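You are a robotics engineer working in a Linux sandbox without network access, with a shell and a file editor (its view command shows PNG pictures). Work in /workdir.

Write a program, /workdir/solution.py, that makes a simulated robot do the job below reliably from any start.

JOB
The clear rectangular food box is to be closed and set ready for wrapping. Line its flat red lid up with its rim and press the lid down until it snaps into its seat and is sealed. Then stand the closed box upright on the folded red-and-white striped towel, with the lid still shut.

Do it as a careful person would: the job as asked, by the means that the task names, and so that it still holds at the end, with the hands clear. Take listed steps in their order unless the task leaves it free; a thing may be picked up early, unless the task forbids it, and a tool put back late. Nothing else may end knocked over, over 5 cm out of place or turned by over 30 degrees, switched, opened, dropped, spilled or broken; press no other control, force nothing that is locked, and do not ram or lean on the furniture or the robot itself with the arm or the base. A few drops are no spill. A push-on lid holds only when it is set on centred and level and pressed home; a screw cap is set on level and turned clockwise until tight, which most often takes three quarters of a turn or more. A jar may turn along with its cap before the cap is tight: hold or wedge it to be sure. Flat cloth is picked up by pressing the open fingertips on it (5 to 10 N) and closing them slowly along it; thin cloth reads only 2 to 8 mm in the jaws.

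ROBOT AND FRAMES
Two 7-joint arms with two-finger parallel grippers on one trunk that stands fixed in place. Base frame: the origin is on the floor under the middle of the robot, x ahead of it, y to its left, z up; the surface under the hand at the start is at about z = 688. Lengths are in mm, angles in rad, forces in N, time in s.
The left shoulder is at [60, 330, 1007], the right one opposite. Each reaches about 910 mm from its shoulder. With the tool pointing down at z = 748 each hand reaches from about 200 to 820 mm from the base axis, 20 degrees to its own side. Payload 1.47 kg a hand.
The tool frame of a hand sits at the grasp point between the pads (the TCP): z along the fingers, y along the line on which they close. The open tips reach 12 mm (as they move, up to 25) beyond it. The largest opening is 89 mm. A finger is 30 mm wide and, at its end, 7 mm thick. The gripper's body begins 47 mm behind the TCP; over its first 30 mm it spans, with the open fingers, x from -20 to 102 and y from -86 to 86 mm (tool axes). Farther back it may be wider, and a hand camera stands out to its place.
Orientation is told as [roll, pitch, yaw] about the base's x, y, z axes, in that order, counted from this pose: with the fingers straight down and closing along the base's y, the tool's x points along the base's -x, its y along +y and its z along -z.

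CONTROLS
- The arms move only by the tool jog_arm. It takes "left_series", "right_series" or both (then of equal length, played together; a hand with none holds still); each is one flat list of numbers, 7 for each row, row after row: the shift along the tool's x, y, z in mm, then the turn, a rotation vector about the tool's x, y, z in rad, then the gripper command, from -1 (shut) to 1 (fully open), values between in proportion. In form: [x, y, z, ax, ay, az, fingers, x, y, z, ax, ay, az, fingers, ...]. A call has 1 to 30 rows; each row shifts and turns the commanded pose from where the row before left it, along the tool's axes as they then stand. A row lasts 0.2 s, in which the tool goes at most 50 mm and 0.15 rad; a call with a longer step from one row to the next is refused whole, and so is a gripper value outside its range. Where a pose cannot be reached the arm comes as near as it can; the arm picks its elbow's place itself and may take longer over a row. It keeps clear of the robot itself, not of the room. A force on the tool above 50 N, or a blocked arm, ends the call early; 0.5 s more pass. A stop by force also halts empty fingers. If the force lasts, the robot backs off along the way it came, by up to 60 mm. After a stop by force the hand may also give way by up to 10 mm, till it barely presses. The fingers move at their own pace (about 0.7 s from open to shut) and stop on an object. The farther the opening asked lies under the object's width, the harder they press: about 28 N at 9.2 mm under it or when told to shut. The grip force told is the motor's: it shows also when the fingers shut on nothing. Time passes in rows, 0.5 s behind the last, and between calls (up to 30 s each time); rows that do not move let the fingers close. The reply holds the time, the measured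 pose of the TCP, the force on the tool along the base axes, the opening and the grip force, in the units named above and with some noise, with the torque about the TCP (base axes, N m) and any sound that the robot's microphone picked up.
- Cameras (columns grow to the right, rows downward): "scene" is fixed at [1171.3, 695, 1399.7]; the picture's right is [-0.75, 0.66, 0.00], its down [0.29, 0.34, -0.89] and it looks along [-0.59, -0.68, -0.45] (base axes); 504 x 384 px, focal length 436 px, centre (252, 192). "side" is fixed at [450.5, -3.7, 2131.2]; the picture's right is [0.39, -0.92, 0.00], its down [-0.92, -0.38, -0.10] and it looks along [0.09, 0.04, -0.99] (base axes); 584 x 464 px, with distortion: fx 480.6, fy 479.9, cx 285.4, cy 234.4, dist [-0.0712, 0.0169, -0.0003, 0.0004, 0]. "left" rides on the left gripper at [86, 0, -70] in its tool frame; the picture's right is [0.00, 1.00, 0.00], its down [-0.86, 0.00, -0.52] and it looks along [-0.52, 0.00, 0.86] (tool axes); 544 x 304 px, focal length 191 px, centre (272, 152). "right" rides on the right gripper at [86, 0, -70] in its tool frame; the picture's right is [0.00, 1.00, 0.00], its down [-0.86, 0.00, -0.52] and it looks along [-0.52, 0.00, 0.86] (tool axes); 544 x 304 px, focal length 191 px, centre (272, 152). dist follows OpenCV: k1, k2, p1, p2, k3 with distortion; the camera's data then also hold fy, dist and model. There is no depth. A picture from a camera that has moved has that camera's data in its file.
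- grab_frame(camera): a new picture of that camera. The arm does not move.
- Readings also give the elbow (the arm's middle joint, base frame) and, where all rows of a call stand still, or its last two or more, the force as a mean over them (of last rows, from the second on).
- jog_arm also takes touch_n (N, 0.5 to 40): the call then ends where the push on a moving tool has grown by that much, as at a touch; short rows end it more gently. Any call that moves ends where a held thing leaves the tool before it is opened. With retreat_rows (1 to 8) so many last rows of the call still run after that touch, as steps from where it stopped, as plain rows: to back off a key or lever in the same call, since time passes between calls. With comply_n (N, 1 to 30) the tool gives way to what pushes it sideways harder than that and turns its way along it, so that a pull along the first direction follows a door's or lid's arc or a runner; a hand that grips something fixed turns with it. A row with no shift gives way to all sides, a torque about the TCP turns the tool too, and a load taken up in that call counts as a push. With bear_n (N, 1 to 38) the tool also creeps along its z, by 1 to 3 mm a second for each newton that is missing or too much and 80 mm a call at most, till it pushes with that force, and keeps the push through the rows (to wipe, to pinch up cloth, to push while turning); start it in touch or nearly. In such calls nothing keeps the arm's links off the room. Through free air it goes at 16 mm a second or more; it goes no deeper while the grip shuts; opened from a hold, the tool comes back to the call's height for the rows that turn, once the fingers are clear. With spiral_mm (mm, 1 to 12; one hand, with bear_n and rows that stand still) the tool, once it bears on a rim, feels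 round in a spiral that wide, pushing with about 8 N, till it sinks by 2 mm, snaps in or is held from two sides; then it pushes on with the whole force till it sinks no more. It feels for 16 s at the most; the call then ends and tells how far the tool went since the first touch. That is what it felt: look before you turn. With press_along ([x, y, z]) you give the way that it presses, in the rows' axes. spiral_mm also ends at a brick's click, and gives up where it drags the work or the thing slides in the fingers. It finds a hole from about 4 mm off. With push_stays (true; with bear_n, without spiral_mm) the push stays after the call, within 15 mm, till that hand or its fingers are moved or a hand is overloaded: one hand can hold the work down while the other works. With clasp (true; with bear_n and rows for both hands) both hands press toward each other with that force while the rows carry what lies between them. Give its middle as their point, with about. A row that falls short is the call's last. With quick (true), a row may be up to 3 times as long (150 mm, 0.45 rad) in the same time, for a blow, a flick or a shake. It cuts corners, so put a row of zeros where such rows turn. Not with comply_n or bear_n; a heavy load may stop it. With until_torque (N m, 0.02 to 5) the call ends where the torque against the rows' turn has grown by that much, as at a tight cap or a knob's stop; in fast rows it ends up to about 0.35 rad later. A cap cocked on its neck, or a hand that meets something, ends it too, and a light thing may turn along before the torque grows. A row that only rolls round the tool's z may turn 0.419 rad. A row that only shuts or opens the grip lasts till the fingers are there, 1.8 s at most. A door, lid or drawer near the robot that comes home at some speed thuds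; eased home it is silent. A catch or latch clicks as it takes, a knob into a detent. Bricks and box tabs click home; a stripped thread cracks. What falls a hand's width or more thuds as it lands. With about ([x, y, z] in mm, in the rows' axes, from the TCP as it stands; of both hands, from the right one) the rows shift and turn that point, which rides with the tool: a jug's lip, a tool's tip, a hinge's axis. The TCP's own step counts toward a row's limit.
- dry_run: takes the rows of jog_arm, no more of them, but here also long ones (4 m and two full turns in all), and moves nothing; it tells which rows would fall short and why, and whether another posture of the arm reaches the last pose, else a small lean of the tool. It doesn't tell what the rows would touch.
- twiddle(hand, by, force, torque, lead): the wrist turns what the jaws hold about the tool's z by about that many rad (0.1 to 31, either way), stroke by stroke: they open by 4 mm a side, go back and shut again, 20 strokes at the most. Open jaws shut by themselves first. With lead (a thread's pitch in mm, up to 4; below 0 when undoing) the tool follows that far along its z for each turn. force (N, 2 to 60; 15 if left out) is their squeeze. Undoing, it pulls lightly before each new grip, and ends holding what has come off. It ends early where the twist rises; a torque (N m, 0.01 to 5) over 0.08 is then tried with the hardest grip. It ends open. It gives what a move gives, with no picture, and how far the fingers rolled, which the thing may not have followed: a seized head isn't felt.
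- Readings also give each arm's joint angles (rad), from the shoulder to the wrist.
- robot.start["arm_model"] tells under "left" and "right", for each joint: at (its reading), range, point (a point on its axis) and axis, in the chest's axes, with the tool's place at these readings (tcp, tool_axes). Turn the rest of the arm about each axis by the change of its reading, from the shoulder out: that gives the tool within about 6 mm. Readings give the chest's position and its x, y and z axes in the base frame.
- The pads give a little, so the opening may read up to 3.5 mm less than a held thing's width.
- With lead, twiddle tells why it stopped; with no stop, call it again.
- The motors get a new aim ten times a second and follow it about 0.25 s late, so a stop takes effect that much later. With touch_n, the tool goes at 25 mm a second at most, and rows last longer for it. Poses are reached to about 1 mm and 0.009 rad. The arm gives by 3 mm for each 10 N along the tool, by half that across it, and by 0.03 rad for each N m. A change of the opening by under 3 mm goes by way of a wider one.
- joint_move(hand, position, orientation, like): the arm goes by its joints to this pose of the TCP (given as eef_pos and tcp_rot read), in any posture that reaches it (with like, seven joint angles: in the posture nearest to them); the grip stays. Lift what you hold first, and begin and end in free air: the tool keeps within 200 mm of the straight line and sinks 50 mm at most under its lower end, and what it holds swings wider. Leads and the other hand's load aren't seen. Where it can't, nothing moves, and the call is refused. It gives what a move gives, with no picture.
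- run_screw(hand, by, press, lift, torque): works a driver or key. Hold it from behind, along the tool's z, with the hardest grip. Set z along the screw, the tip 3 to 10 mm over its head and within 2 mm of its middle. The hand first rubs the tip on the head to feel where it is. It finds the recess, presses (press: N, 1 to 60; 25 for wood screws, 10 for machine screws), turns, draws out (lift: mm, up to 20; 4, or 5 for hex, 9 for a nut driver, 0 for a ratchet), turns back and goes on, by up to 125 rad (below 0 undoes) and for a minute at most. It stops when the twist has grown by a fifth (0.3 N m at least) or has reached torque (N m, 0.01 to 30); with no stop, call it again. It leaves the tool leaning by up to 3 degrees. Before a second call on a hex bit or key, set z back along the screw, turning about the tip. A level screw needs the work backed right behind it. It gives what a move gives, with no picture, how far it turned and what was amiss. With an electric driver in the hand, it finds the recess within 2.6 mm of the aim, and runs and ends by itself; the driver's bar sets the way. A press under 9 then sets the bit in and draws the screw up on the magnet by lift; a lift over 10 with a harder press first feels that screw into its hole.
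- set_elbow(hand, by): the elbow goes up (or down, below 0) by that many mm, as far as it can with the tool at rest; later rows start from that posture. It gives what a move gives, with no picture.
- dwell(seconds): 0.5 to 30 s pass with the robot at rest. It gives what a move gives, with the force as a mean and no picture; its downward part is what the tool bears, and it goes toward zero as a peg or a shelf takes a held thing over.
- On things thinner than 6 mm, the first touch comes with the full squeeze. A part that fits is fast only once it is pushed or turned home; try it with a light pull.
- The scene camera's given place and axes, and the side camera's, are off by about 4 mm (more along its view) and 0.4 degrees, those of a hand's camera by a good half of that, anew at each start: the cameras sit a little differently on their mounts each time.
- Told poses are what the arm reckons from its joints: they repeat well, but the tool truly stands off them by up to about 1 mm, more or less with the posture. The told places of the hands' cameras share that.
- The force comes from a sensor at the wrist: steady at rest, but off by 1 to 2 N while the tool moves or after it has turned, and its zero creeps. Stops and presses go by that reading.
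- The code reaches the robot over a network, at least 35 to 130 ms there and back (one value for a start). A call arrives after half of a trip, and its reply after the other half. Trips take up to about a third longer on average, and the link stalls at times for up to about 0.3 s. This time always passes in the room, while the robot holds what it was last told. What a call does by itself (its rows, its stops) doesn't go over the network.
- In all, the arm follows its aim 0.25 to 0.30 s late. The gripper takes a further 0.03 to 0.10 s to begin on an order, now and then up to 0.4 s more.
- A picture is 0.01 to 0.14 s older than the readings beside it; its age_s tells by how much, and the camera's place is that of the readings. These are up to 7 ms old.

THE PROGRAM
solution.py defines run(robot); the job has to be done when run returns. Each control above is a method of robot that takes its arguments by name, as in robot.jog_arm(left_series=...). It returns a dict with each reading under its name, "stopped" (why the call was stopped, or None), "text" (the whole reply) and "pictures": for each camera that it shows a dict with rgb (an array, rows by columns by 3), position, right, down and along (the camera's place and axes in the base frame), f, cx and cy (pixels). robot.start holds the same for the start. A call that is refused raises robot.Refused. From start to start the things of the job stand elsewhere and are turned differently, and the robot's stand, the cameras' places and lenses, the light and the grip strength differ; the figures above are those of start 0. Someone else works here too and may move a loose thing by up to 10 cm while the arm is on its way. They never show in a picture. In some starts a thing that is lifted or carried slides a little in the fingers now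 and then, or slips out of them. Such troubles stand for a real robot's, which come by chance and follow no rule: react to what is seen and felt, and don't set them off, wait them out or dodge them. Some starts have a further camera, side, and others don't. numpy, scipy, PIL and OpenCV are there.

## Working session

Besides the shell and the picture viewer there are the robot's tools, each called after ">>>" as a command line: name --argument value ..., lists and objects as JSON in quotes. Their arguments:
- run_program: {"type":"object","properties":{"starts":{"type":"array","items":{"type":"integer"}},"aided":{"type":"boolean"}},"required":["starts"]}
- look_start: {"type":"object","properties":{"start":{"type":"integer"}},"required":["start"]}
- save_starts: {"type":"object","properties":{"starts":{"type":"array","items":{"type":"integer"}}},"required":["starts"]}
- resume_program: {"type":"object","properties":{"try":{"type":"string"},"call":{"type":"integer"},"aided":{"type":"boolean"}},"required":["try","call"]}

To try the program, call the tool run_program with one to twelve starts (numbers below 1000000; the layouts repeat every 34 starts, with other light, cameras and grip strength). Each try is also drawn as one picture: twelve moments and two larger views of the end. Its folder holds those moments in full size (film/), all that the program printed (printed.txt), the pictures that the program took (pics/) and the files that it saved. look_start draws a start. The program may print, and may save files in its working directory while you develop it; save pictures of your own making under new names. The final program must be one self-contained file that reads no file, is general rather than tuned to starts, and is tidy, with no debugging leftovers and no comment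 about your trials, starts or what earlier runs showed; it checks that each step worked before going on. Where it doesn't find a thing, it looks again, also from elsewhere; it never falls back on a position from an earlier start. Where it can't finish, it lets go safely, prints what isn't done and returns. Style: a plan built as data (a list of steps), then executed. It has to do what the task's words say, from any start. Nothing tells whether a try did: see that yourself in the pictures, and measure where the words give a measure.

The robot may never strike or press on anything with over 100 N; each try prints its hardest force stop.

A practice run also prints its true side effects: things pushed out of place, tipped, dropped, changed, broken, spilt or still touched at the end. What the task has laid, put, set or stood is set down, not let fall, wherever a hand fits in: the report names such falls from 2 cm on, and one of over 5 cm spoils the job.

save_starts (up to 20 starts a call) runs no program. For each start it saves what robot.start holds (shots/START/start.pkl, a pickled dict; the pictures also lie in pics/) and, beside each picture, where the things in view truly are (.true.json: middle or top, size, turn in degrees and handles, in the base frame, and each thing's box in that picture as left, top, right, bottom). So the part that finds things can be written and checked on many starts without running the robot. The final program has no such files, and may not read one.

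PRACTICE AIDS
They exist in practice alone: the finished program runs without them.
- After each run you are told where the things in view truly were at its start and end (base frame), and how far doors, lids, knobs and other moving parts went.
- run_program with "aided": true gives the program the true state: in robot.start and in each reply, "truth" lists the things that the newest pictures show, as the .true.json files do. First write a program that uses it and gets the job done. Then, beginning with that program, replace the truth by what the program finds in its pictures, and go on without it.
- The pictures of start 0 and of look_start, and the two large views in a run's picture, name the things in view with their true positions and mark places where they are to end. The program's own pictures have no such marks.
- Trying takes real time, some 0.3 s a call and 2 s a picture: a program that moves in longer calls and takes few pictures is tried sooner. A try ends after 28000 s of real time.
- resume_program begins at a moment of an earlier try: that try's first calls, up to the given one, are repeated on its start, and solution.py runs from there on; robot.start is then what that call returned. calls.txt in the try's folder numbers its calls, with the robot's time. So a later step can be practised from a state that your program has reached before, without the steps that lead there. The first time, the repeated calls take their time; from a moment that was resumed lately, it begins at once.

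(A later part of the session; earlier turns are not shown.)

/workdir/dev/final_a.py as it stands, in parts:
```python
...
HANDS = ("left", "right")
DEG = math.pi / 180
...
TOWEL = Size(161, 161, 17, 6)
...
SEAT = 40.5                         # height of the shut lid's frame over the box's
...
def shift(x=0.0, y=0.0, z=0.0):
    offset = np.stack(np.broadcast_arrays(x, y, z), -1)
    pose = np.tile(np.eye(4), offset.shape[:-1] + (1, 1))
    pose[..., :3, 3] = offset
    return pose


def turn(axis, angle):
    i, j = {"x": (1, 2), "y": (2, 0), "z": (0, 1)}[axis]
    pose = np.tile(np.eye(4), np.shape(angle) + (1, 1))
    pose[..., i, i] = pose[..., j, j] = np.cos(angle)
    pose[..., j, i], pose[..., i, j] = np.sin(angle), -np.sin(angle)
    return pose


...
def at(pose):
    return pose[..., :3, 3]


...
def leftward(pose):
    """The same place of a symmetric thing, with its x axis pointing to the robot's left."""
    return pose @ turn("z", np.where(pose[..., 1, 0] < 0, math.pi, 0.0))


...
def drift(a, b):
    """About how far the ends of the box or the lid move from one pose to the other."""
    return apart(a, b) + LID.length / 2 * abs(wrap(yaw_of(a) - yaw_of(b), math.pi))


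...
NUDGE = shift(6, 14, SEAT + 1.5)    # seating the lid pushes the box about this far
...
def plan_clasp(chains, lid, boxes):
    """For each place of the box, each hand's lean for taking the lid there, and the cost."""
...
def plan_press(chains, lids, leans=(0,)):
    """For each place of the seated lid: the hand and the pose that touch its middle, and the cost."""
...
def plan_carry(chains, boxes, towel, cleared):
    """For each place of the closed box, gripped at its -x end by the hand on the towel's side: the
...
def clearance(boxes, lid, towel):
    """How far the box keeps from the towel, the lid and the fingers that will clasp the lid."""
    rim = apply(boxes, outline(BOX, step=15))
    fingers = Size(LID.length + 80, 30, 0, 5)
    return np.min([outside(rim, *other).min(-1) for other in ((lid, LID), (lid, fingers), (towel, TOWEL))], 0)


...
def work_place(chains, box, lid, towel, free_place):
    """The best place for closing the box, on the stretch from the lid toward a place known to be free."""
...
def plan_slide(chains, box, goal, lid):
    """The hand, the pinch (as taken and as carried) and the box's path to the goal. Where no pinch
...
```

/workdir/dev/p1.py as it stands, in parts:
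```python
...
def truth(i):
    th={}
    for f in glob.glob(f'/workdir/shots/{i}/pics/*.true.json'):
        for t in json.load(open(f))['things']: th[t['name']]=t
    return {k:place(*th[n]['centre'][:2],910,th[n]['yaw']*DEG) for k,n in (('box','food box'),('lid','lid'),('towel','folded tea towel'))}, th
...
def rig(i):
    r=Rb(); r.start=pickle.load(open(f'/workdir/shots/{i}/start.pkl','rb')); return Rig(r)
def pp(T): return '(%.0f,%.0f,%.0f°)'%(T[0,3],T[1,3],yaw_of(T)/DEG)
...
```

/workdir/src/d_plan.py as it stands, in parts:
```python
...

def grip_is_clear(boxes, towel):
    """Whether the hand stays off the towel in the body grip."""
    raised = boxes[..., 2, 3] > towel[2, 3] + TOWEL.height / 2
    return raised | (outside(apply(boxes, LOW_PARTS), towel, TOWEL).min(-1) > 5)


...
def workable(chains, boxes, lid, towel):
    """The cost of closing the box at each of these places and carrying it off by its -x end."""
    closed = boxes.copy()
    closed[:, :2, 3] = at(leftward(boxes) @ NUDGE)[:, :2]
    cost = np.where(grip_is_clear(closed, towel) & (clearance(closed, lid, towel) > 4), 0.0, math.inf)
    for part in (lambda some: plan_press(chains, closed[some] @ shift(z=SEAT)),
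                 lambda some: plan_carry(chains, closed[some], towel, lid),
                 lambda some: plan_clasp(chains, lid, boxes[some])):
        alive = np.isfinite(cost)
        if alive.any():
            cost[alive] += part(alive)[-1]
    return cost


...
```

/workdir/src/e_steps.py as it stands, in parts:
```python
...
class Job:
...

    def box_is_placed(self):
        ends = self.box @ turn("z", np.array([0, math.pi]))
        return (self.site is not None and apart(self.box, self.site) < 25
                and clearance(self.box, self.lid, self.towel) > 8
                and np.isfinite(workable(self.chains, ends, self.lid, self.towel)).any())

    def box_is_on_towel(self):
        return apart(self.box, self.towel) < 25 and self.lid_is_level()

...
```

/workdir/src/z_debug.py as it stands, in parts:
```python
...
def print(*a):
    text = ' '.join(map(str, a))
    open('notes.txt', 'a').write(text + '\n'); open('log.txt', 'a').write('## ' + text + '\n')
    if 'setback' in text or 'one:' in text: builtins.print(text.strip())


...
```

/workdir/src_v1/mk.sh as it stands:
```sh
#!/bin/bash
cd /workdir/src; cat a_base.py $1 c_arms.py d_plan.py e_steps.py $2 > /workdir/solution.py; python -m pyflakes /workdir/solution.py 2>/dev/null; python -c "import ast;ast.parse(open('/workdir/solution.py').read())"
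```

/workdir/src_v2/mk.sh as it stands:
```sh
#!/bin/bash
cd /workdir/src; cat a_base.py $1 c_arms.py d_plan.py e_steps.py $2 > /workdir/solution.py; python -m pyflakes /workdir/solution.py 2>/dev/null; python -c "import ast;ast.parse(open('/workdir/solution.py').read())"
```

View /workdir/dev/ends.png

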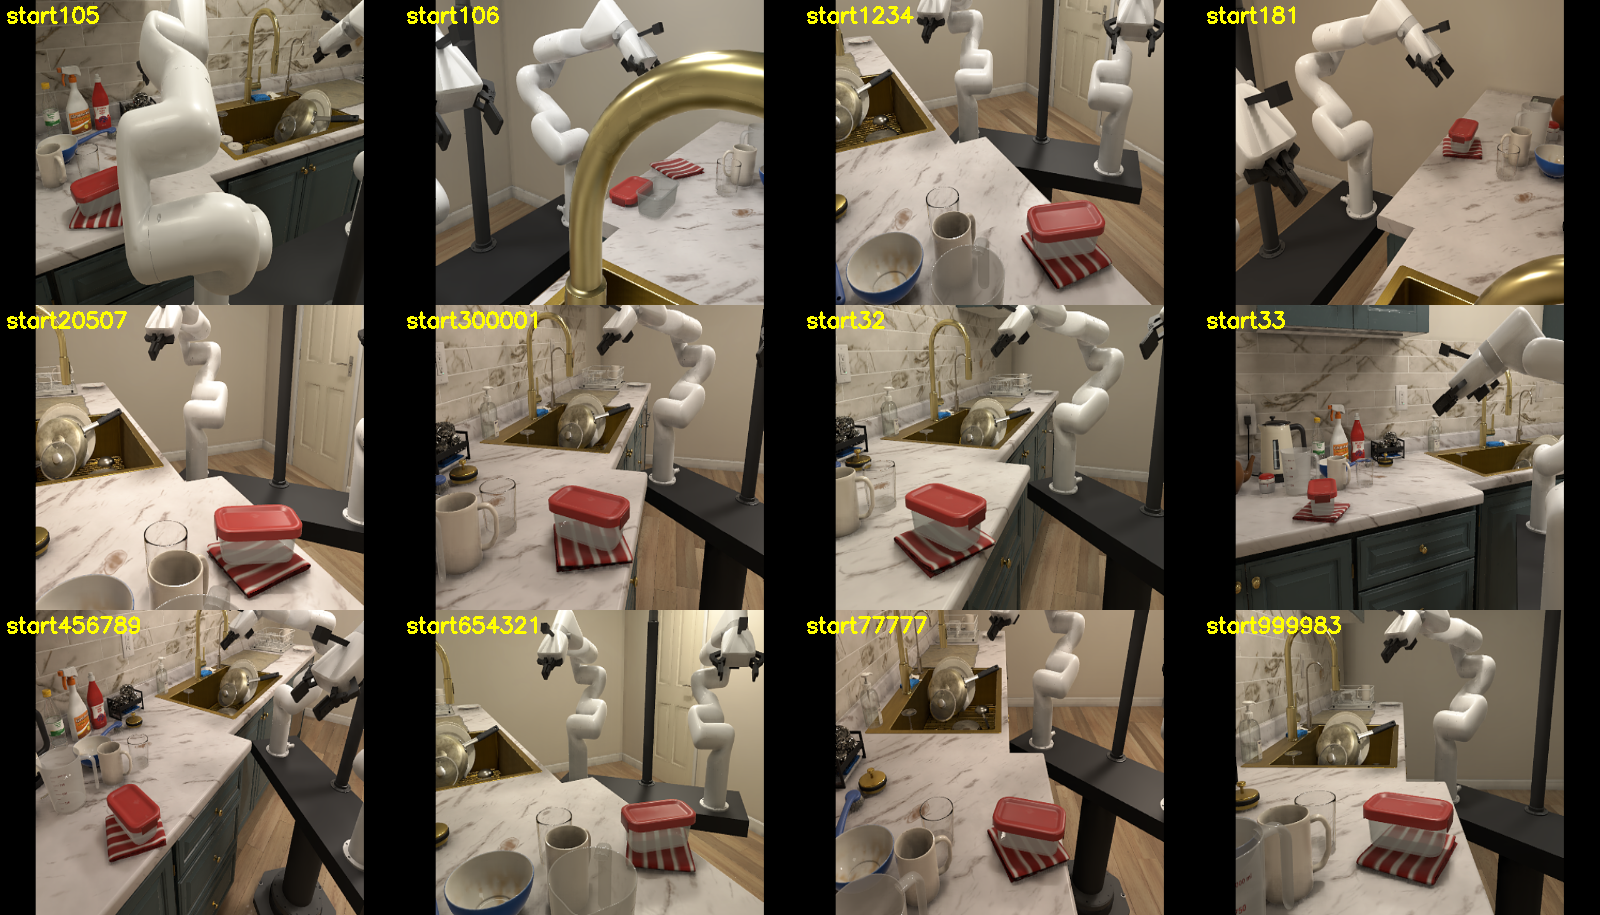

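```bash
cd /workdir && cat runs/038_start106/printed.txt | head -60; cat dev/t18.py; cat src/z_debug.py; cat src/z_fault.py
```

```text
   0.0 s  find the lid, the box and the towel
   5.5 s  look at the lid from close by
  12.7 s  slide the box to where both arms reach
          setback: the box does not come to stand where both arms reach it
 110.1 s  find the lid, the box and the towel
 112.0 s  look at the lid from close by
 119.2 s  slide the box to where both arms reach
          setback: the box does not come to stand where both arms reach it
 216.1 s  find the lid, the box and the towel
 218.0 s  look at the lid from close by
 225.3 s  slide the box to where both arms reach
          setback: the box does not come to stand where both arms reach it
 318.3 s  find the lid, the box and the towel
 320.2 s  look at the lid from close by
 328.4 s  slide the box to where both arms reach
          setback: the box does not come to stand where both arms reach it
 423.9 s  find the lid, the box and the towel
 425.8 s  look at the lid from close by
 433.6 s  slide the box to where both arms reach
          setback: the box does not come to stand where both arms reach it
 528.9 s  find the lid, the box and the towel
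 530.8 s  look at the lid from close by
 538.3 s  slide the box to where both arms reach
          setback: the box does not come to stand where both arms reach it
 631.8 s  find the lid, the box and the towel
 633.7 s  look at the lid from close by
 640.6 s  slide the box to where both arms reach
          setback: the box does not come to stand where both arms reach it
 734.1 s  find the lid, the box and the towel
 736.0 s  look at the lid from close by
 743.4 s  slide the box to where both arms reach
          setback: the box does not come to stand where both arms reach it
 837.2 s  find the lid, the box and the towel
 839.1 s  look at the lid from close by
 846.0 s  slide the box to where both arms reach
          setback: the box does not come to stand where both arms reach it
 939.9 s  find the lid, the box and the towel
 941.8 s  look at the lid from close by
 949.5 s  slide the box to where both arms reach
          setback: the box does not come to stand where both arms reach it
Not done: slide the box to where both arms reach; pick up the lid; line the lid up with the rim; press the lid home; draw the closed box to where it can be gripped; pick up the closed box; stand the box on the towel; clear the hands and check the result
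import glob,re,ast,math,os
for d in sorted(glob.glob('/workdir/runs/0[23]*')):
    if not os.path.exists(d+'/log.txt'): continue
    last=None; call=''; lid=None
    for line in open(d+'/log.txt'):
        m=re.match(r'(\d+) t=\S+ (\S+) (\S+)',line)
        if m: call=m.group(1)+' '+m.group(3)
        if line.strip().startswith('truth'):
            try: T={t[0]:t for t in ast.literal_eval(line.strip()[6:])}
            except Exception: continue
            if 'lid' in T: lid=T['lid'][1]
            if 'food b' in T:
                c=T['food b'][1]
                if last and math.dist(c[:2],last[:2])>35 and not re.search(r'slide_box>move|stand_box|drag_box|_drop',call) and 'pinch_rim' not in call:
                    print(os.path.basename(d),call,last,'->',c,'lid',lid)
                last=c


_call = Rig.call
def _logged(self, control, **a):
    import traceback
    self.count = getattr(self, 'count', 0) + 1
    where = [f.name for f in traceback.extract_stack()[:-1] if f.name not in ('call', '_noted', 'play', '<module>', 'run', '_run_code', '_run_module_as_main')][-4:]
    try:
        reply = _call(self, control, **a)
    except Exception as e:
        open('log.txt', 'a').write('%d %s REFUSED %s %s\n' % (self.count, control, where, e)); raise
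    with open('log.txt', 'a') as f:
        if control == 'grab_frame':
            f.write('%d grab %s\n' % (self.count, a['camera']))
        else:
            opts = {k: (len(v) // 7 if k.endswith('series') else v) for k, v in a.items() if k not in ('about', 'like', 'position', 'orientation')}
            f.write('%d t=%.1f %s %s %s\n' % (self.count, reply['clock'], control, '>'.join(where), opts))
            for h in HANDS:
                if h + '_series' in a or a.get('hand') == h:
                    f.write('      %-5s p %s r %s F %s T %s w %.1f g %.0f q %s\n' % (h, np.round(reply[h + '_eef_pos'], 1).tolist(), np.round(np.degrees(reply[h + '_tcp_rot']), 1).tolist(), reply[h + '_wrist_force'], reply[h + '_torque'], reply[h + '_width'], reply[h + '_gripper_force'], np.round(reply[h + '_joint angles'], 2).tolist()))
            f.write('      truth %s\n' % [(t['name'][:6], t['centre'], t['yaw'], t['tilt']) for t in reply.get('truth', []) if t['name'] in ('lid', 'food box')])
            for line in reply['text'].splitlines():
                if not line.startswith(('left_', 'right_', 'clock', 'chest')) and 'joints allow' not in line: f.write('      | %s\n' % line[:300])
    return reply
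Rig.call = _logged

import builtins
def print(*a):
    text = ' '.join(map(str, a))
    open('notes.txt', 'a').write(text + '\n'); open('log.txt', 'a').write('## ' + text + '\n')
    if 'setback' in text or 'one:' in text: builtins.print(text.strip())


import pickle, time
np.set_printoptions(precision=2, suppress=True, linewidth=170)
_state = dict(truth={}, n=0, job=None)
_NAMES = {'lid': 'lid', 'box': 'food box', 'towel': 'folded tea towel'}
def trace(name, pose, shares):
    t = _state['truth'].get(_NAMES[name])
    line = '            %-5s at %s yaw %.1f tilt %.1f q %s' % (name, np.round(at(pose), 1), yaw_of(pose) / DEG, tilt_of(pose) / DEG, np.round(shares, 2))
    if t:
        c = at(pose @ shift(z={'lid': 18.5, 'box': 30.5, 'towel': 8.5}[name]))
        line += '  ERR %s yaw %.1f (tilt %.1f)' % (np.round(c - t['centre'], 1), wrap(yaw_of(pose) / DEG - t['yaw'], 90 if name == 'towel' else 180), t['tilt'])
    print(line)
_look = Eyes.look
def _dumped(self, *cameras, **k):
    _state['pics'] = {}
    views = _look(self, *cameras, **k)
    _state['n'] += 1
    job = _state['job']
    pickle.dump(dict(pics=_state['pics'], truth={k: _state['truth'].get(v) for k, v in _NAMES.items()}, holding=job.holding, clock=self.rig.now['clock'], cor=dict(self.errors),
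                     job=dict(lid=job.lid, box=job.box, towel=job.towel, counter=job.counter), hands={h: (self.rig.pose(h), self.rig.width(h)) for h in HANDS}), open('see%03d.pkl' % _state['n'], 'wb'))
    print('          look', _state['n'], cameras, 't %.1f' % self.rig.now['clock'], [self.rig.width(h) for h in HANDS], self.errors if k else '')
    return views
Eyes.look = _dumped
_call2 = Rig.call
def _noted(self, control, **a):
    reply = _call2(self, control, **a)
    for t in reply.get('truth', []): _state['truth'][t['name']] = t
    if control == 'grab_frame': _state['pics'][a['camera']] = reply['pictures'][a['camera']]
    return reply
Rig.call = _noted
_init = Job.__init__
def _init2(self, robot):
    _state['job'] = self; _init(self, robot)
Job.__init__ = _init2

_fl, _fb, _ft = find_lid, find_box, find_towel
def find_lid(*a):
    p = _fl(*a)
    if p is not None: trace('lid', p, np.zeros(0))
    return p
def find_box(*a):
    p, q = _fb(*a); trace('box', p, q); return p, q
def find_towel(*a):
    p = _ft(*a)
    if p is not None: trace('towel', p, np.zeros(0))
    return p

_hold = Job.check_hold
def _drop(self):
    self.nhold = getattr(self, 'nhold', 0) + 1
    if self.nhold == 4:
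        hand, = self.grips
        gap = [125, 95, 65, 40][int(self.rig.robot.start['left_eef_pos'][0] * 10) % 4]
        way = (at(self.towel) - at(self.box)) * [1, 1, 0]; d = np.linalg.norm(way)
        self.rig.move({hand: [shift(*way / d * (d - gap)) @ self.rig.pose(hand)]}, 30)
        print('setback injected: drop at', gap)
        self.rig.fingers(hand, OPEN)
        self.rig.move({hand: [shift(*self.box[:3, 0] * -60) @ self.rig.pose(hand)]}, 30)
        self.rig.fingers(hand, 0)
    return _hold(self)
Job.check_hold = _drop
```

```bash
cd /workdir && python dev/t18.py | cut -c1-200; python dev/p1.py | cut -c1-170
```

```text
022_start0 147 finish>let_go>rise>move [808.0, 276.0, 970.0] -> [782.0, 342.0, 944.0] lid [779.0, 351.0, 972.0]
022_start0 148 finish>let_go>park>swing [782.0, 342.0, 944.0] -> [812.0, 649.0, 30.0] lid [779.0, 351.0, 972.0]
024_start11 14 let_go>rise>move [588.0, 330.0, 940.0] -> [518.0, 351.0, 940.0] lid [330.0, 300.0, 928.0]
024_start13 29 lift_lid>clasp_lid>travel>move [587.0, -177.0, 940.0] -> [533.0, -245.0, 940.0] lid [481.0, -56.0, 928.0]
027_start1 4 feel [630.0, -101.0, 940.0] -> [639.0, -148.0, 940.0] lid [639.0, -148.0, 969.0]
027_start1 4 feel [639.0, -148.0, 940.0] -> [591.0, -161.0, 940.0] lid [591.0, -161.0, 969.0]
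027_start1 4 feel [589.0, -158.0, 940.0] -> [628.0, -101.0, 940.0] lid [628.0, -101.0, 969.0]
027_start1 4 feel [628.0, -101.0, 940.0] -> [638.0, -137.0, 940.0] lid [638.0, -137.0, 969.0]
027_start1 4 feel [638.0, -137.0, 940.0] -> [591.0, -154.0, 940.0] lid [591.0, -154.0, 969.0]
027_start1 4 feel [585.0, -154.0, 940.0] -> [627.0, -94.0, 940.0] lid [627.0, -94.0, 969.0]
029_start3 35 ferry_lid>carry_lid>hold_lid>clasp [451.0, 324.0, 940.0] -> [528.0, 276.0, 940.0] lid [406.0, 322.0, 1002.0]
030_start35 25 lift_lid>clasp_lid>travel>move [648.0, -114.0, 940.0] -> [691.0, -179.0, 940.0] lid [516.0, -21.0, 928.0]
030_start43 35 ferry_lid>carry_lid>hold_lid>clasp [619.0, -146.0, 940.0] -> [670.0, -210.0, 940.0] lid [540.0, -66.0, 1002.0]
031_start9 25 lift_lid>clasp_lid>travel>move [618.0, -144.0, 940.0] -> [661.0, -233.0, 940.0] lid [516.0, -21.0, 928.0]
032_start6 23 lift_lid>clasp_lid>travel>move [639.0, -127.0, 940.0] -> [679.0, -201.0, 940.0] lid [516.0, -21.0, 928.0]
033_start6 35 ferry_lid>carry_lid>hold_lid>clasp [639.0, -127.0, 940.0] -> [577.0, -156.0, 940.0] lid [547.0, -59.0, 1002.0]
035_start72 35 ferry_lid>carry_lid>hold_lid>clasp [456.0, 270.0, 940.0] -> [476.0, 359.0, 940.0] lid [409.0, 270.0, 1002.0]
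0 box (733,-213,54°) W (636,-127,-80°) s,n 10 160 clasp [0, 0] [11.] carry [15.] [2.] slide right [ 0. 40. 60.] lean 6 7 t 3.2 3.6
1 box (739,-186,-30°) W (630,-136,-80°) s,n -1 162 clasp [0, 0] [10.] carry [15.] [1.] slide right [-40. -40.  60.] lean 6 7 t 2.5 3.0
2 box (726,-274,162°) W (618,-144,-80°) s,n -15 159 clasp [0, 0] [9.] carry [15.] [1.] slide right [40. 40. 60.] lean 6 7 t 3.3 3.8
3 box (610,409,49°) W (448,349,90°) s,n -1 118 clasp [0, 12] [40.] carry [15.] [3.] slide left [ -0. -40.  60.] lean 6 7 t 2.0 2.3
4 box (548,251,28°) W (442,275,90°) s,n -25 112 clasp [0, 0] [42.] carry [15.] [3.] slide left [ -0. -40.  60.] lean 6 7 t 3.5 3.9
5 box (770,-245,14°) W (619,-146,-80°) s,n -15 161 clasp [0, 0] [9.] carry [15.] [1.] slide right [ 0. 40. 60.] lean 13 7 t 2.4 2.8
6 box (812,-278,50°) W (637,-126,-80°) s,n 11 160 clasp [0, 0] [11.] carry [15.] [2.] slide right [-40.  40.  60.] lean 13 7 t 2.9 3.3
7 box (767,-276,-55°) W (628,-135,-80°) s,n -1 160 clasp [0, 0] [9.] carry [15.] [1.] slide right [-40. -40.  60.] lean 6 7 t 3.1 3.5
8 box (711,-297,-113°) W (640,-190,-80°) s,n -32 157 clasp [12, 0] [13.] carry [15.] [1.] slide right [ -0. -40.  60.] lean 6 7 t 3.0 3.4
9 box (718,-268,21°) W (617,-145,-80°) s,n -16 159 clasp [0, 0] [9.] carry [15.] [1.] slide right [-40.  40.  60.] lean 6 7 t 3.3 3.7
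10 box (709,-256,-17°) W (601,-162,-80°) s,n 10 160 clasp [0, 0] [32.] carry [15.] [3.] slide right [ -0. -40.  60.] lean 6 7 t 3.5 4.0
11 box (607,325,145°) W (459,312,80°) s,n 12 129 clasp [0, 0] [43.] carry [15.] [4.] slide left [ -0. -40.  60.] lean 6 7 t 3.4 3.7
12 box (773,-230,-40°) W (651,-166,-90°) s,n -7 147 clasp [24, 0] [17.] carry [45.] [4.] slide right [ -0. -40.  60.] lean 13 7 t 2.4 2.8
13 box (624,-224,0°) W (585,-178,-80°) s,n -13 159 clasp [0, 0] [32.] carry [15.] [1.] slide right [ 0. 40. 60.] lean 6 7 t 3.2 3.7
14 box (768,-191,-69°) W (649,-110,-90°) s,n 31 157 clasp [12, 0] [14.] carry [30.] [6.] slide right [ -0. -40.  60.] lean 13 7 t 2.6 3.0
15 box (750,-175,-134°) W (650,-109,-90°) s,n 32 157 clasp [12, 0] [14.] carry [30.] [6.] slide right [ 40. -40.  60.] lean 6 7 t 2.7 3.1
16 box (750,-313,77°) W (616,-146,-80°) s,n -18 159 clasp [0, 0] [9.] carry [15.] [1.] slide right [ 0. 40. 60.] lean 6 7 t 3.5 3.9
17 box (786,-269,-174°) W (634,-129,-80°) s,n 7 160 clasp [0, 0] [10.] carry [15.] [2.] slide right [40. 40. 60.] lean 13 7 t 2.9 3.4
18 box (881,-277,-120°) W (658,-158,-90°) s,n 3 147 clasp [24, 0] [17.] carry [30.] [3.] slide right [ 40. -40.  60.] lean 34 7 t 2.0 2.4
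19 box (773,-210,151°) W (657,-128,-90°) s,n -26 175 clasp [12, 0] [10.] carry [30.] [5.] slide right [ 0. 40. 60.] lean 13 7 t 1.9 2.1
```

>>> save_starts --starts '[20,21,22,23,24,25,26,27,28,29,30,31,32,33]'

```text
shots/20: start.pkl, pics/000_scene.true.json, pics/000_right.true.json, pics/000_left.true.json, pics/000_side.true.json
shots/21: start.pkl, pics/000_scene.true.json, pics/000_right.true.json, pics/000_left.true.json, pics/000_side.true.json
shots/22: start.pkl, pics/000_scene.true.json, pics/000_right.true.json, pics/000_left.true.json, pics/000_side.true.json
shots/23: start.pkl, pics/000_scene.true.json, pics/000_right.true.json, pics/000_left.true.json, pics/000_side.true.json
shots/24: start.pkl, pics/000_scene.true.json, pics/000_right.true.json, pics/000_left.true.json, pics/000_side.true.json
shots/25: start.pkl, pics/000_scene.true.json, pics/000_right.true.json, pics/000_left.true.json, pics/000_side.true.json
shots/26: start.pkl, pics/000_scene.true.json, pics/000_right.true.json, pics/000_left.true.json, pics/000_side.true.json
shots/27: start.pkl, pics/000_scene.true.json, pics/000_right.true.json, pics/000_left.true.json, pics/000_side.true.json
shots/28: start.pkl, pics/000_scene.true.json, pics/000_right.true.json, pics/000_left.true.json, pics/000_side.true.json
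shots/29: start.pkl, pics/000_scene.true.json, pics/000_right.true.json, pics/000_left.true.json, pics/000_side.true.json
shots/30: start.pkl, pics/000_scene.true.json, pics/000_right.true.json, pics/000_left.true.json, pics/000_side.true.json
shots/31: start.pkl, pics/000_scene.true.json, pics/000_right.true.json, pics/000_left.true.json, pics/000_side.true.json
shots/32: start.pkl, pics/000_scene.true.json, pics/000_right.true.json, pics/000_left.true.json, pics/000_side.true.json
shots/33: start.pkl, pics/000_scene.true.json, pics/000_right.true.json, pics/000_left.true.json, pics/000_side.true.json
```

```bash
cd /workdir && python - <<'E'
p='src/e_steps.py'; s=open(p).read()
old=s[s.index("    def box_is_placed(self):"):s.index("    def box_is_on_towel(self):")]
new='''    def box_is_placed(self):
        return (self.site is not None and drift(self.box, self.site) < 20
                and clearance(self.box, self.lid, self.towel) > 8
                and np.isfinite(plan_clasp(self.chains, self.lid, self.box[None])[1][0]))

'''
if old!=new:
    s=s.replace(old,new); open(p,'w').write(s)
E
grep -n "workable" src/*.py
cat > dev/p8.py <<'E'
exec(open('/workdir/dev/p1.py').read().split("if __name__")[0])
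from multiprocessing import Pool
def one(i):
    rng=np.random.default_rng(i)
    g=rig(i); w,th=truth(i); ch=g.chains; out=[]
    for k in range(3):
        j=lambda T,s,a: shift(*rng.normal(0,s,2))@T@turn('z',rng.normal(0,a*DEG))
        lid,towel,box=j(w['lid'],1.5*(k>0),0.7*(k>0)),j(w['towel'],4*(k>0),2*(k>0)),j(w['box'],2*(k>0),1*(k>0))
        W=work_place(ch,box,lid,towel,box)
        hand,tk,cr,path=plan_slide(ch,box,W,lid)
        B=np.array([j(W,2.5,1.2) for _ in range(40)])
        ok=(drift(B,W)<20)&(clearance(B,lid,towel)>8)&np.isfinite(plan_clasp(ch,lid,B)[1])
        closed=B.copy(); closed[:,:2,3]=at(leftward(B)@NUDGE)[:,:2]+rng.normal(0,3,(40,2))
        press=np.isfinite(plan_press(ch,closed@shift(z=SEAT))[-1]); carry=np.isfinite(plan_carry(ch,closed,towel,lid)[1])
        out.append('%s clr %.0f n%d acc %d press %d carry %d'%(pp(W),clearance(W,lid,towel),len(path),ok.sum(),press.sum(),carry.sum()))
    return '%2d '%i+' | '.join(out)
with Pool(4) as p:
    for line in p.imap(one,range(34)): print(line,flush=True)
E
OMP_NUM_THREADS=1 timeout 550 python dev/p8.py
```

```text
src/d_plan.py:129:def workable(chains, boxes, lid, towel):
src/d_plan.py:161:    cost = workable(chains, goals[keep], lid, towel) + 0.3 * np.abs(across[keep]) + 0.1 * along[keep]
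 0 (636,-127,-80°) clr 27 n7 acc 40 press 40 carry 40 | (638,-127,-80°) clr 28 n7 acc 40 press 40 carry 40 | (638,-127,-80°) clr 27 n7 acc 40 press 40 carry 40
 1 (630,-136,-80°) clr 30 n7 acc 40 press 40 carry 40 | (628,-137,-80°) clr 30 n7 acc 40 press 40 carry 40 | (646,-117,-90°) clr 30 n7 acc 40 press 40 carry 40
 2 (618,-144,-80°) clr 27 n7 acc 40 press 40 carry 40 | (619,-145,-80°) clr 27 n7 acc 40 press 40 carry 40 | (619,-147,-80°) clr 27 n7 acc 40 press 40 carry 40
 3 (448,349,90°) clr 18 n7 acc 40 press 40 carry 40 | (445,297,90°) clr 19 n7 acc 40 press 40 carry 40 | (449,350,90°) clr 19 n7 acc 40 press 40 carry 40
 4 (442,275,90°) clr 18 n7 acc 40 press 40 carry 40 | (455,272,90°) clr 32 n7 acc 40 press 40 carry 40 | (456,272,90°) clr 32 n7 acc 40 press 40 carry 40
 5 (619,-146,-80°) clr 29 n7 acc 40 press 40 carry 40 | (618,-144,-80°) clr 29 n7 acc 40 press 40 carry 40 | (618,-144,-80°) clr 29 n7 acc 40 press 40 carry 40
 6 (637,-126,-80°) clr 27 n7 acc 40 press 40 carry 40 | (638,-125,-80°) clr 28 n7 acc 40 press 40 carry 40 | (637,-126,-80°) clr 27 n7 acc 40 press 40 carry 40
 7 (628,-135,-80°) clr 28 n7 acc 40 press 40 carry 40 | (627,-135,-80°) clr 28 n7 acc 40 press 40 carry 40 | (630,-136,-80°) clr 28 n7 acc 40 press 40 carry 40
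 8 (640,-190,-80°) clr 25 n7 acc 40 press 40 carry 40 | (642,-191,-80°) clr 25 n7 acc 40 press 40 carry 40 | (640,-189,-80°) clr 25 n7 acc 40 press 40 carry 40
 9 (617,-145,-80°) clr 27 n7 acc 40 press 40 carry 40 | (618,-144,-80°) clr 27 n7 acc 40 press 40 carry 40 | (616,-144,-80°) clr 27 n7 acc 40 press 40 carry 40
10 (601,-162,-80°) clr 27 n7 acc 40 press 40 carry 40 | (601,-161,-80°) clr 27 n7 acc 40 press 40 carry 40 | (602,-161,-80°) clr 27 n7 acc 40 press 40 carry 40
11 (459,312,80°) clr 26 n7 acc 40 press 40 carry 40 | (459,314,80°) clr 26 n7 acc 40 press 40 carry 40 | (445,309,90°) clr 20 n7 acc 40 press 40 carry 40
12 (651,-166,-90°) clr 19 n7 acc 40 press 40 carry 40 | (651,-165,-90°) clr 19 n7 acc 40 press 40 carry 40 | (650,-167,-90°) clr 18 n7 acc 40 press 40 carry 40
13 (585,-178,-80°) clr 27 n7 acc 40 press 40 carry 40 | (583,-176,-80°) clr 27 n7 acc 40 press 40 carry 40 | (586,-176,-80°) clr 27 n7 acc 40 press 40 carry 40
14 (649,-110,-90°) clr 29 n7 acc 40 press 40 carry 40 | (651,-110,-90°) clr 29 n7 acc 40 press 40 carry 40 | (653,-113,-90°) clr 29 n7 acc 40 press 40 carry 40
15 (650,-109,-90°) clr 28 n7 acc 40 press 40 carry 40 | (649,-108,-90°) clr 28 n7 acc 40 press 40 carry 40 | (651,-107,-90°) clr 29 n7 acc 40 press 40 carry 40
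16 (616,-146,-80°) clr 27 n7 acc 40 press 40 carry 40 | (618,-147,-80°) clr 27 n7 acc 40 press 40 carry 40 | (614,-144,-80°) clr 27 n7 acc 40 press 40 carry 40
17 (634,-129,-80°) clr 28 n7 acc 40 press 40 carry 40 | (633,-130,-80°) clr 28 n7 acc 40 press 40 carry 40 | (635,-132,-80°) clr 27 n7 acc 40 press 40 carry 40
18 (658,-158,-90°) clr 19 n7 acc 40 press 40 carry 40 | (660,-157,-90°) clr 19 n7 acc 40 press 40 carry 40 | (660,-158,-90°) clr 18 n7 acc 40 press 40 carry 40
19 (657,-128,-90°) clr 46 n7 acc 40 press 40 carry 27 | (659,-130,-90°) clr 47 n7 acc 40 press 40 carry 24 | (647,-116,-80°) clr 28 n7 acc 40 press 40 carry 39
20 (650,-174,-90°) clr 24 n7 acc 40 press 40 carry 40 | (650,-176,-90°) clr 24 n7 acc 40 press 40 carry 40 | (651,-173,-90°) clr 24 n7 acc 40 press 40 carry 40
21 (607,-153,-80°) clr 25 n7 acc 40 press 40 carry 40 | (607,-155,-80°) clr 26 n7 acc 40 press 40 carry 40 | (608,-152,-80°) clr 25 n7 acc 40 press 40 carry 40
22 (665,-170,-90°) clr 32 n7 acc 40 press 40 carry 40 | (665,-171,-90°) clr 31 n7 acc 40 press 40 carry 40 | (664,-168,-90°) clr 32 n7 acc 40 press 40 carry 40
23 (585,-178,-80°) clr 27 n7 acc 40 press 40 carry 40 | (582,-178,-80°) clr 27 n7 acc 40 press 40 carry 40 | (588,-180,-80°) clr 27 n7 acc 40 press 40 carry 40
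24 (585,-178,-80°) clr 27 n7 acc 40 press 40 carry 40 | (585,-178,-80°) clr 27 n7 acc 40 press 40 carry 40 | (583,-176,-80°) clr 27 n7 acc 40 press 40 carry 40
25 (658,-158,-90°) clr 19 n7 acc 40 press 40 carry 40 | (657,-157,-90°) clr 19 n7 acc 40 press 40 carry 40 | (658,-158,-90°) clr 18 n7 acc 40 press 40 carry 40
26 (662,-153,-90°) clr 18 n7 acc 40 press 40 carry 40 | (663,-154,-90°) clr 19 n7 acc 40 press 40 carry 40 | (665,-155,-90°) clr 19 n7 acc 40 press 40 carry 40
27 (601,-162,-80°) clr 28 n7 acc 40 press 40 carry 40 | (601,-161,-80°) clr 27 n7 acc 40 press 40 carry 40 | (597,-164,-80°) clr 27 n7 acc 40 press 40 carry 40
28 (676,-157,-70°) clr 24 n7 acc 40 press 40 carry 40 | (676,-158,-80°) clr 26 n7 acc 40 press 40 carry 40 | (674,-156,-70°) clr 24 n7 acc 40 press 40 carry 40
29 (652,-108,-90°) clr 30 n7 acc 40 press 40 carry 40 | (653,-107,-90°) clr 30 n7 acc 40 press 40 carry 40 | (649,-105,-90°) clr 31 n7 acc 40 press 40 carry 40
30 (590,-163,-80°) clr 21 n7 acc 40 press 40 carry 40 | (591,-163,-80°) clr 21 n7 acc 40 press 40 carry 40 | (591,-161,-80°) clr 21 n7 acc 40 press 40 carry 40
31 (623,-211,-80°) clr 28 n7 acc 40 press 40 carry 40 | (625,-212,-80°) clr 28 n7 acc 40 press 40 carry 40 | (623,-209,-80°) clr 28 n7 acc 40 press 40 carry 40
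32 (633,-201,-80°) clr 28 n7 acc 40 press 40 carry 40 | (632,-201,-80°) clr 28 n7 acc 40 press 40 carry 40 | (631,-199,-80°) clr 28 n7 acc 40 press 40 carry 40
33 (568,-190,-90°) clr 28 n7 acc 40 press 40 carry 40 | (567,-192,-90°) clr 28 n7 acc 40 press 40 carry 40 | (567,-192,-90°) clr 28 n7 acc 40 press 40 carry 40
```

```bash
cd /workdir && python - <<'E'
p='src/d_plan.py'; s=open(p).read()
s=s.replace('''def grip_is_clear(boxes, towel):''','''def grip_is_clear(boxes, towel, margin=5):''')
s=s.replace('''towel, TOWEL).min(-1) > 5)''','''towel, TOWEL).min(-1) > margin)''')
s=s.replace('''    cost = np.where(grip_is_clear(closed, towel) & (clearance(closed, lid, towel) > 4), 0.0, math.inf)
''','''    gap = clearance(closed, lid, towel)
    cost = np.where(gap > 4, 2 * (10 - gap).clip(0) + 20 * ~grip_is_clear(closed, towel, 15), math.inf)
''')
open(p,'w').write(s)
p='dev/p8.py'; s=open(p).read()
s=s.replace("out.append('%s clr %.0f n%d acc %d press %d carry %d'%(pp(W),clearance(W,lid,towel),len(path),ok.sum(),press.sum(),carry.sum()))",
"le,c1=plan_clasp(ch,lid,W[None]); out.append('%s clr %.0f n%d c%.0f %s %d/%d/%d'%(pp(W),clearance(W,lid,towel),len(path),c1[0],[round(le[h][0]/DEG) for h in HANDS],ok.sum(),press.sum(),carry.sum()))")
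open(p,'w').write(s)
E
OMP_NUM_THREADS=1 timeout 570 python dev/p8.py
```

```text
 0 (636,-127,-80°) clr 27 n7 c11 [0, 0] 40/40/40 | (638,-127,-80°) clr 28 n7 c12 [0, 0] 40/40/40 | (638,-127,-80°) clr 27 n7 c13 [0, 0] 40/40/40
 1 (630,-136,-80°) clr 30 n7 c10 [0, 0] 40/40/40 | (628,-137,-80°) clr 30 n7 c9 [0, 0] 40/40/40 | (646,-117,-90°) clr 30 n7 c13 [12, 0] 40/40/40
 2 (618,-144,-80°) clr 27 n7 c9 [0, 0] 40/40/40 | (619,-145,-80°) clr 27 n7 c8 [0, 0] 40/40/40 | (619,-147,-80°) clr 27 n7 c8 [0, 0] 40/40/40
 3 (448,349,90°) clr 18 n7 c40 [0, 12] 40/40/40 | (455,325,90°) clr 29 n7 c36 [0, 12] 40/40/40 | (449,350,90°) clr 19 n7 c42 [0, 12] 40/40/40
 4 (457,271,90°) clr 33 n7 c42 [0, 0] 40/40/40 | (455,272,90°) clr 32 n7 c44 [0, 0] 40/40/40 | (456,272,90°) clr 32 n7 c42 [0, 0] 40/40/40
 5 (619,-146,-80°) clr 29 n7 c9 [0, 0] 40/40/40 | (618,-144,-80°) clr 29 n7 c7 [0, 0] 40/40/40 | (618,-144,-80°) clr 29 n7 c8 [0, 0] 40/40/40
 6 (637,-126,-80°) clr 27 n7 c11 [0, 0] 40/40/40 | (638,-125,-80°) clr 28 n7 c12 [0, 0] 40/40/40 | (637,-126,-80°) clr 27 n7 c11 [0, 0] 40/40/40
 7 (628,-135,-80°) clr 28 n7 c9 [0, 0] 40/40/40 | (627,-135,-80°) clr 28 n7 c9 [0, 0] 40/40/40 | (630,-136,-80°) clr 28 n7 c10 [0, 0] 40/40/40
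 8 (640,-190,-80°) clr 25 n7 c13 [12, 0] 40/40/40 | (642,-191,-80°) clr 25 n7 c17 [12, 0] 40/40/40 | (640,-189,-80°) clr 25 n7 c13 [12, 0] 40/40/40
 9 (617,-145,-80°) clr 27 n7 c9 [0, 0] 40/40/40 | (618,-144,-80°) clr 27 n7 c8 [0, 0] 40/40/40 | (616,-144,-80°) clr 27 n7 c9 [0, 0] 40/40/40
10 (601,-162,-80°) clr 27 n7 c32 [0, 0] 40/40/40 | (601,-161,-80°) clr 27 n7 c32 [0, 0] 40/40/40 | (602,-161,-80°) clr 27 n7 c32 [0, 0] 40/40/40
11 (459,312,80°) clr 26 n7 c43 [0, 0] 40/40/40 | (459,314,80°) clr 26 n7 c43 [0, 0] 40/40/40 | (460,311,80°) clr 26 n7 c44 [0, 0] 40/40/40
12 (663,-175,-90°) clr 33 n7 c16 [24, 0] 40/40/40 | (663,-174,-90°) clr 33 n7 c16 [24, 0] 40/40/40 | (662,-176,-90°) clr 33 n7 c16 [24, 0] 40/40/40
13 (585,-178,-80°) clr 27 n7 c32 [0, 0] 40/40/40 | (583,-176,-80°) clr 27 n7 c34 [0, 0] 40/40/40 | (586,-176,-80°) clr 27 n7 c32 [0, 0] 40/40/40
14 (649,-110,-90°) clr 29 n7 c14 [12, 0] 40/40/40 | (651,-110,-90°) clr 29 n7 c13 [12, 0] 40/40/40 | (653,-113,-90°) clr 29 n7 c12 [12, 0] 40/40/40
15 (650,-109,-90°) clr 28 n7 c14 [12, 0] 40/40/40 | (649,-108,-90°) clr 28 n7 c14 [12, 0] 40/40/40 | (651,-107,-90°) clr 29 n7 c12 [12, 0] 40/40/40
16 (616,-146,-80°) clr 27 n7 c9 [0, 0] 40/40/40 | (618,-147,-80°) clr 27 n7 c9 [0, 0] 40/40/40 | (614,-144,-80°) clr 27 n7 c9 [0, 0] 40/40/40
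17 (634,-129,-80°) clr 28 n7 c10 [0, 0] 40/40/40 | (633,-130,-80°) clr 28 n7 c10 [0, 0] 40/40/40 | (635,-132,-80°) clr 27 n7 c15 [0, 0] 40/40/40
18 (631,-199,-80°) clr 25 n7 c11 [12, 0] 40/40/40 | (632,-199,-80°) clr 24 n7 c11 [12, 0] 40/40/40 | (632,-200,-80°) clr 25 n7 c12 [12, 0] 40/40/40
19 (647,-117,-80°) clr 28 n7 c18 [12, 12] 40/40/40 | (649,-119,-70°) clr 26 n7 c19 [12, 12] 40/40/40 | (647,-116,-70°) clr 25 n7 c18 [12, 12] 40/40/40
20 (650,-174,-90°) clr 24 n7 c16 [24, 0] 40/40/40 | (650,-176,-90°) clr 24 n7 c17 [24, 0] 40/40/40 | (651,-173,-90°) clr 24 n7 c17 [24, 0] 40/40/40
21 (607,-153,-80°) clr 25 n7 c9 [0, 0] 40/40/40 | (607,-155,-80°) clr 26 n7 c10 [0, 0] 40/40/40 | (608,-152,-80°) clr 25 n7 c8 [0, 0] 40/40/40
22 (665,-170,-90°) clr 32 n7 c17 [24, 0] 40/40/40 | (665,-171,-90°) clr 31 n7 c18 [24, 0] 40/40/40 | (664,-168,-90°) clr 32 n7 c16 [24, 0] 40/40/40
23 (585,-178,-80°) clr 27 n7 c32 [0, 0] 40/40/40 | (582,-178,-80°) clr 27 n7 c32 [0, 0] 40/40/40 | (588,-180,-80°) clr 27 n7 c30 [0, 0] 40/40/40
24 (585,-178,-80°) clr 27 n7 c32 [0, 0] 40/40/40 | (585,-178,-80°) clr 27 n7 c33 [0, 0] 40/40/40 | (583,-176,-80°) clr 27 n7 c32 [0, 0] 40/40/40
25 (629,-200,-80°) clr 24 n7 c11 [12, 0] 40/40/40 | (629,-198,-80°) clr 23 n7 c11 [12, 0] 40/40/40 | (644,-179,-90°) clr 24 n7 c17 [24, 0] 40/40/40
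26 (649,-174,-90°) clr 24 n7 c16 [24, 0] 40/40/40 | (650,-176,-90°) clr 24 n7 c16 [24, 0] 40/40/40 | (652,-176,-90°) clr 24 n7 c16 [24, 0] 40/40/40
27 (601,-162,-80°) clr 28 n7 c32 [0, 0] 40/40/40 | (601,-161,-80°) clr 27 n7 c32 [0, 0] 40/40/40 | (597,-164,-80°) clr 27 n7 c34 [0, 0] 40/40/40
28 (676,-157,-70°) clr 24 n7 c22 [12, 12] 40/40/40 | (676,-158,-80°) clr 26 n7 c23 [24, 12] 40/40/40 | (674,-156,-70°) clr 24 n7 c20 [12, 12] 40/40/40
29 (652,-108,-90°) clr 30 n7 c14 [12, 0] 40/40/40 | (653,-107,-90°) clr 30 n7 c13 [12, 0] 40/40/40 | (649,-105,-90°) clr 31 n7 c14 [12, 0] 40/40/40
30 (597,-176,-80°) clr 35 n7 c9 [0, 0] 40/40/40 | (598,-177,-80°) clr 36 n7 c9 [0, 0] 40/40/40 | (598,-174,-80°) clr 35 n7 c8 [0, 0] 40/40/40
31 (623,-211,-80°) clr 28 n7 c29 [12, 0] 40/40/40 | (625,-212,-80°) clr 28 n7 c30 [12, 0] 40/40/40 | (623,-209,-80°) clr 28 n7 c29 [12, 0] 40/40/40
32 (633,-201,-80°) clr 28 n7 c29 [12, 0] 40/40/40 | (632,-201,-80°) clr 28 n7 c29 [12, 0] 40/40/40 | (631,-199,-80°) clr 28 n7 c29 [12, 0] 40/40/40
33 (568,-190,-90°) clr 28 n7 c31 [0, 0] 40/40/40 | (567,-192,-90°) clr 28 n7 c31 [0, 0] 40/40/40 | (567,-192,-90°) clr 28 n7 c31 [0, 0] 40/40/40
```

```bash
cd /workdir && src/mk.sh b_eyes.py && awk 'length>120' solution.py | wc -l && diff dev/final_a.py solution.py; cp solution.py dev/final_b.py
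```

```text
0
689c689
< def grip_is_clear(boxes, towel):
---
> def grip_is_clear(boxes, towel, margin=5):
692c692
<     return raised | (outside(apply(boxes, LOW_PARTS), towel, TOWEL).min(-1) > 5)
---
>     return raised | (outside(apply(boxes, LOW_PARTS), towel, TOWEL).min(-1) > margin)
724c724,725
<     cost = np.where(grip_is_clear(closed, towel) & (clearance(closed, lid, towel) > 4), 0.0, math.inf)
---
>     gap = clearance(closed, lid, towel)
>     cost = np.where(gap > 4, 2 * (10 - gap).clip(0) + 20 * ~grip_is_clear(closed, towel, 15), math.inf)
844,845c845
<         ends = self.box @ turn("z", np.array([0, math.pi]))
<         return (self.site is not None and apart(self.box, self.site) < 25
---
>         return (self.site is not None and drift(self.box, self.site) < 20
847c847
<                 and np.isfinite(workable(self.chains, ends, self.lid, self.towel)).any())
---
>                 and np.isfinite(plan_clasp(self.chains, self.lid, self.box[None])[1][0]))
```

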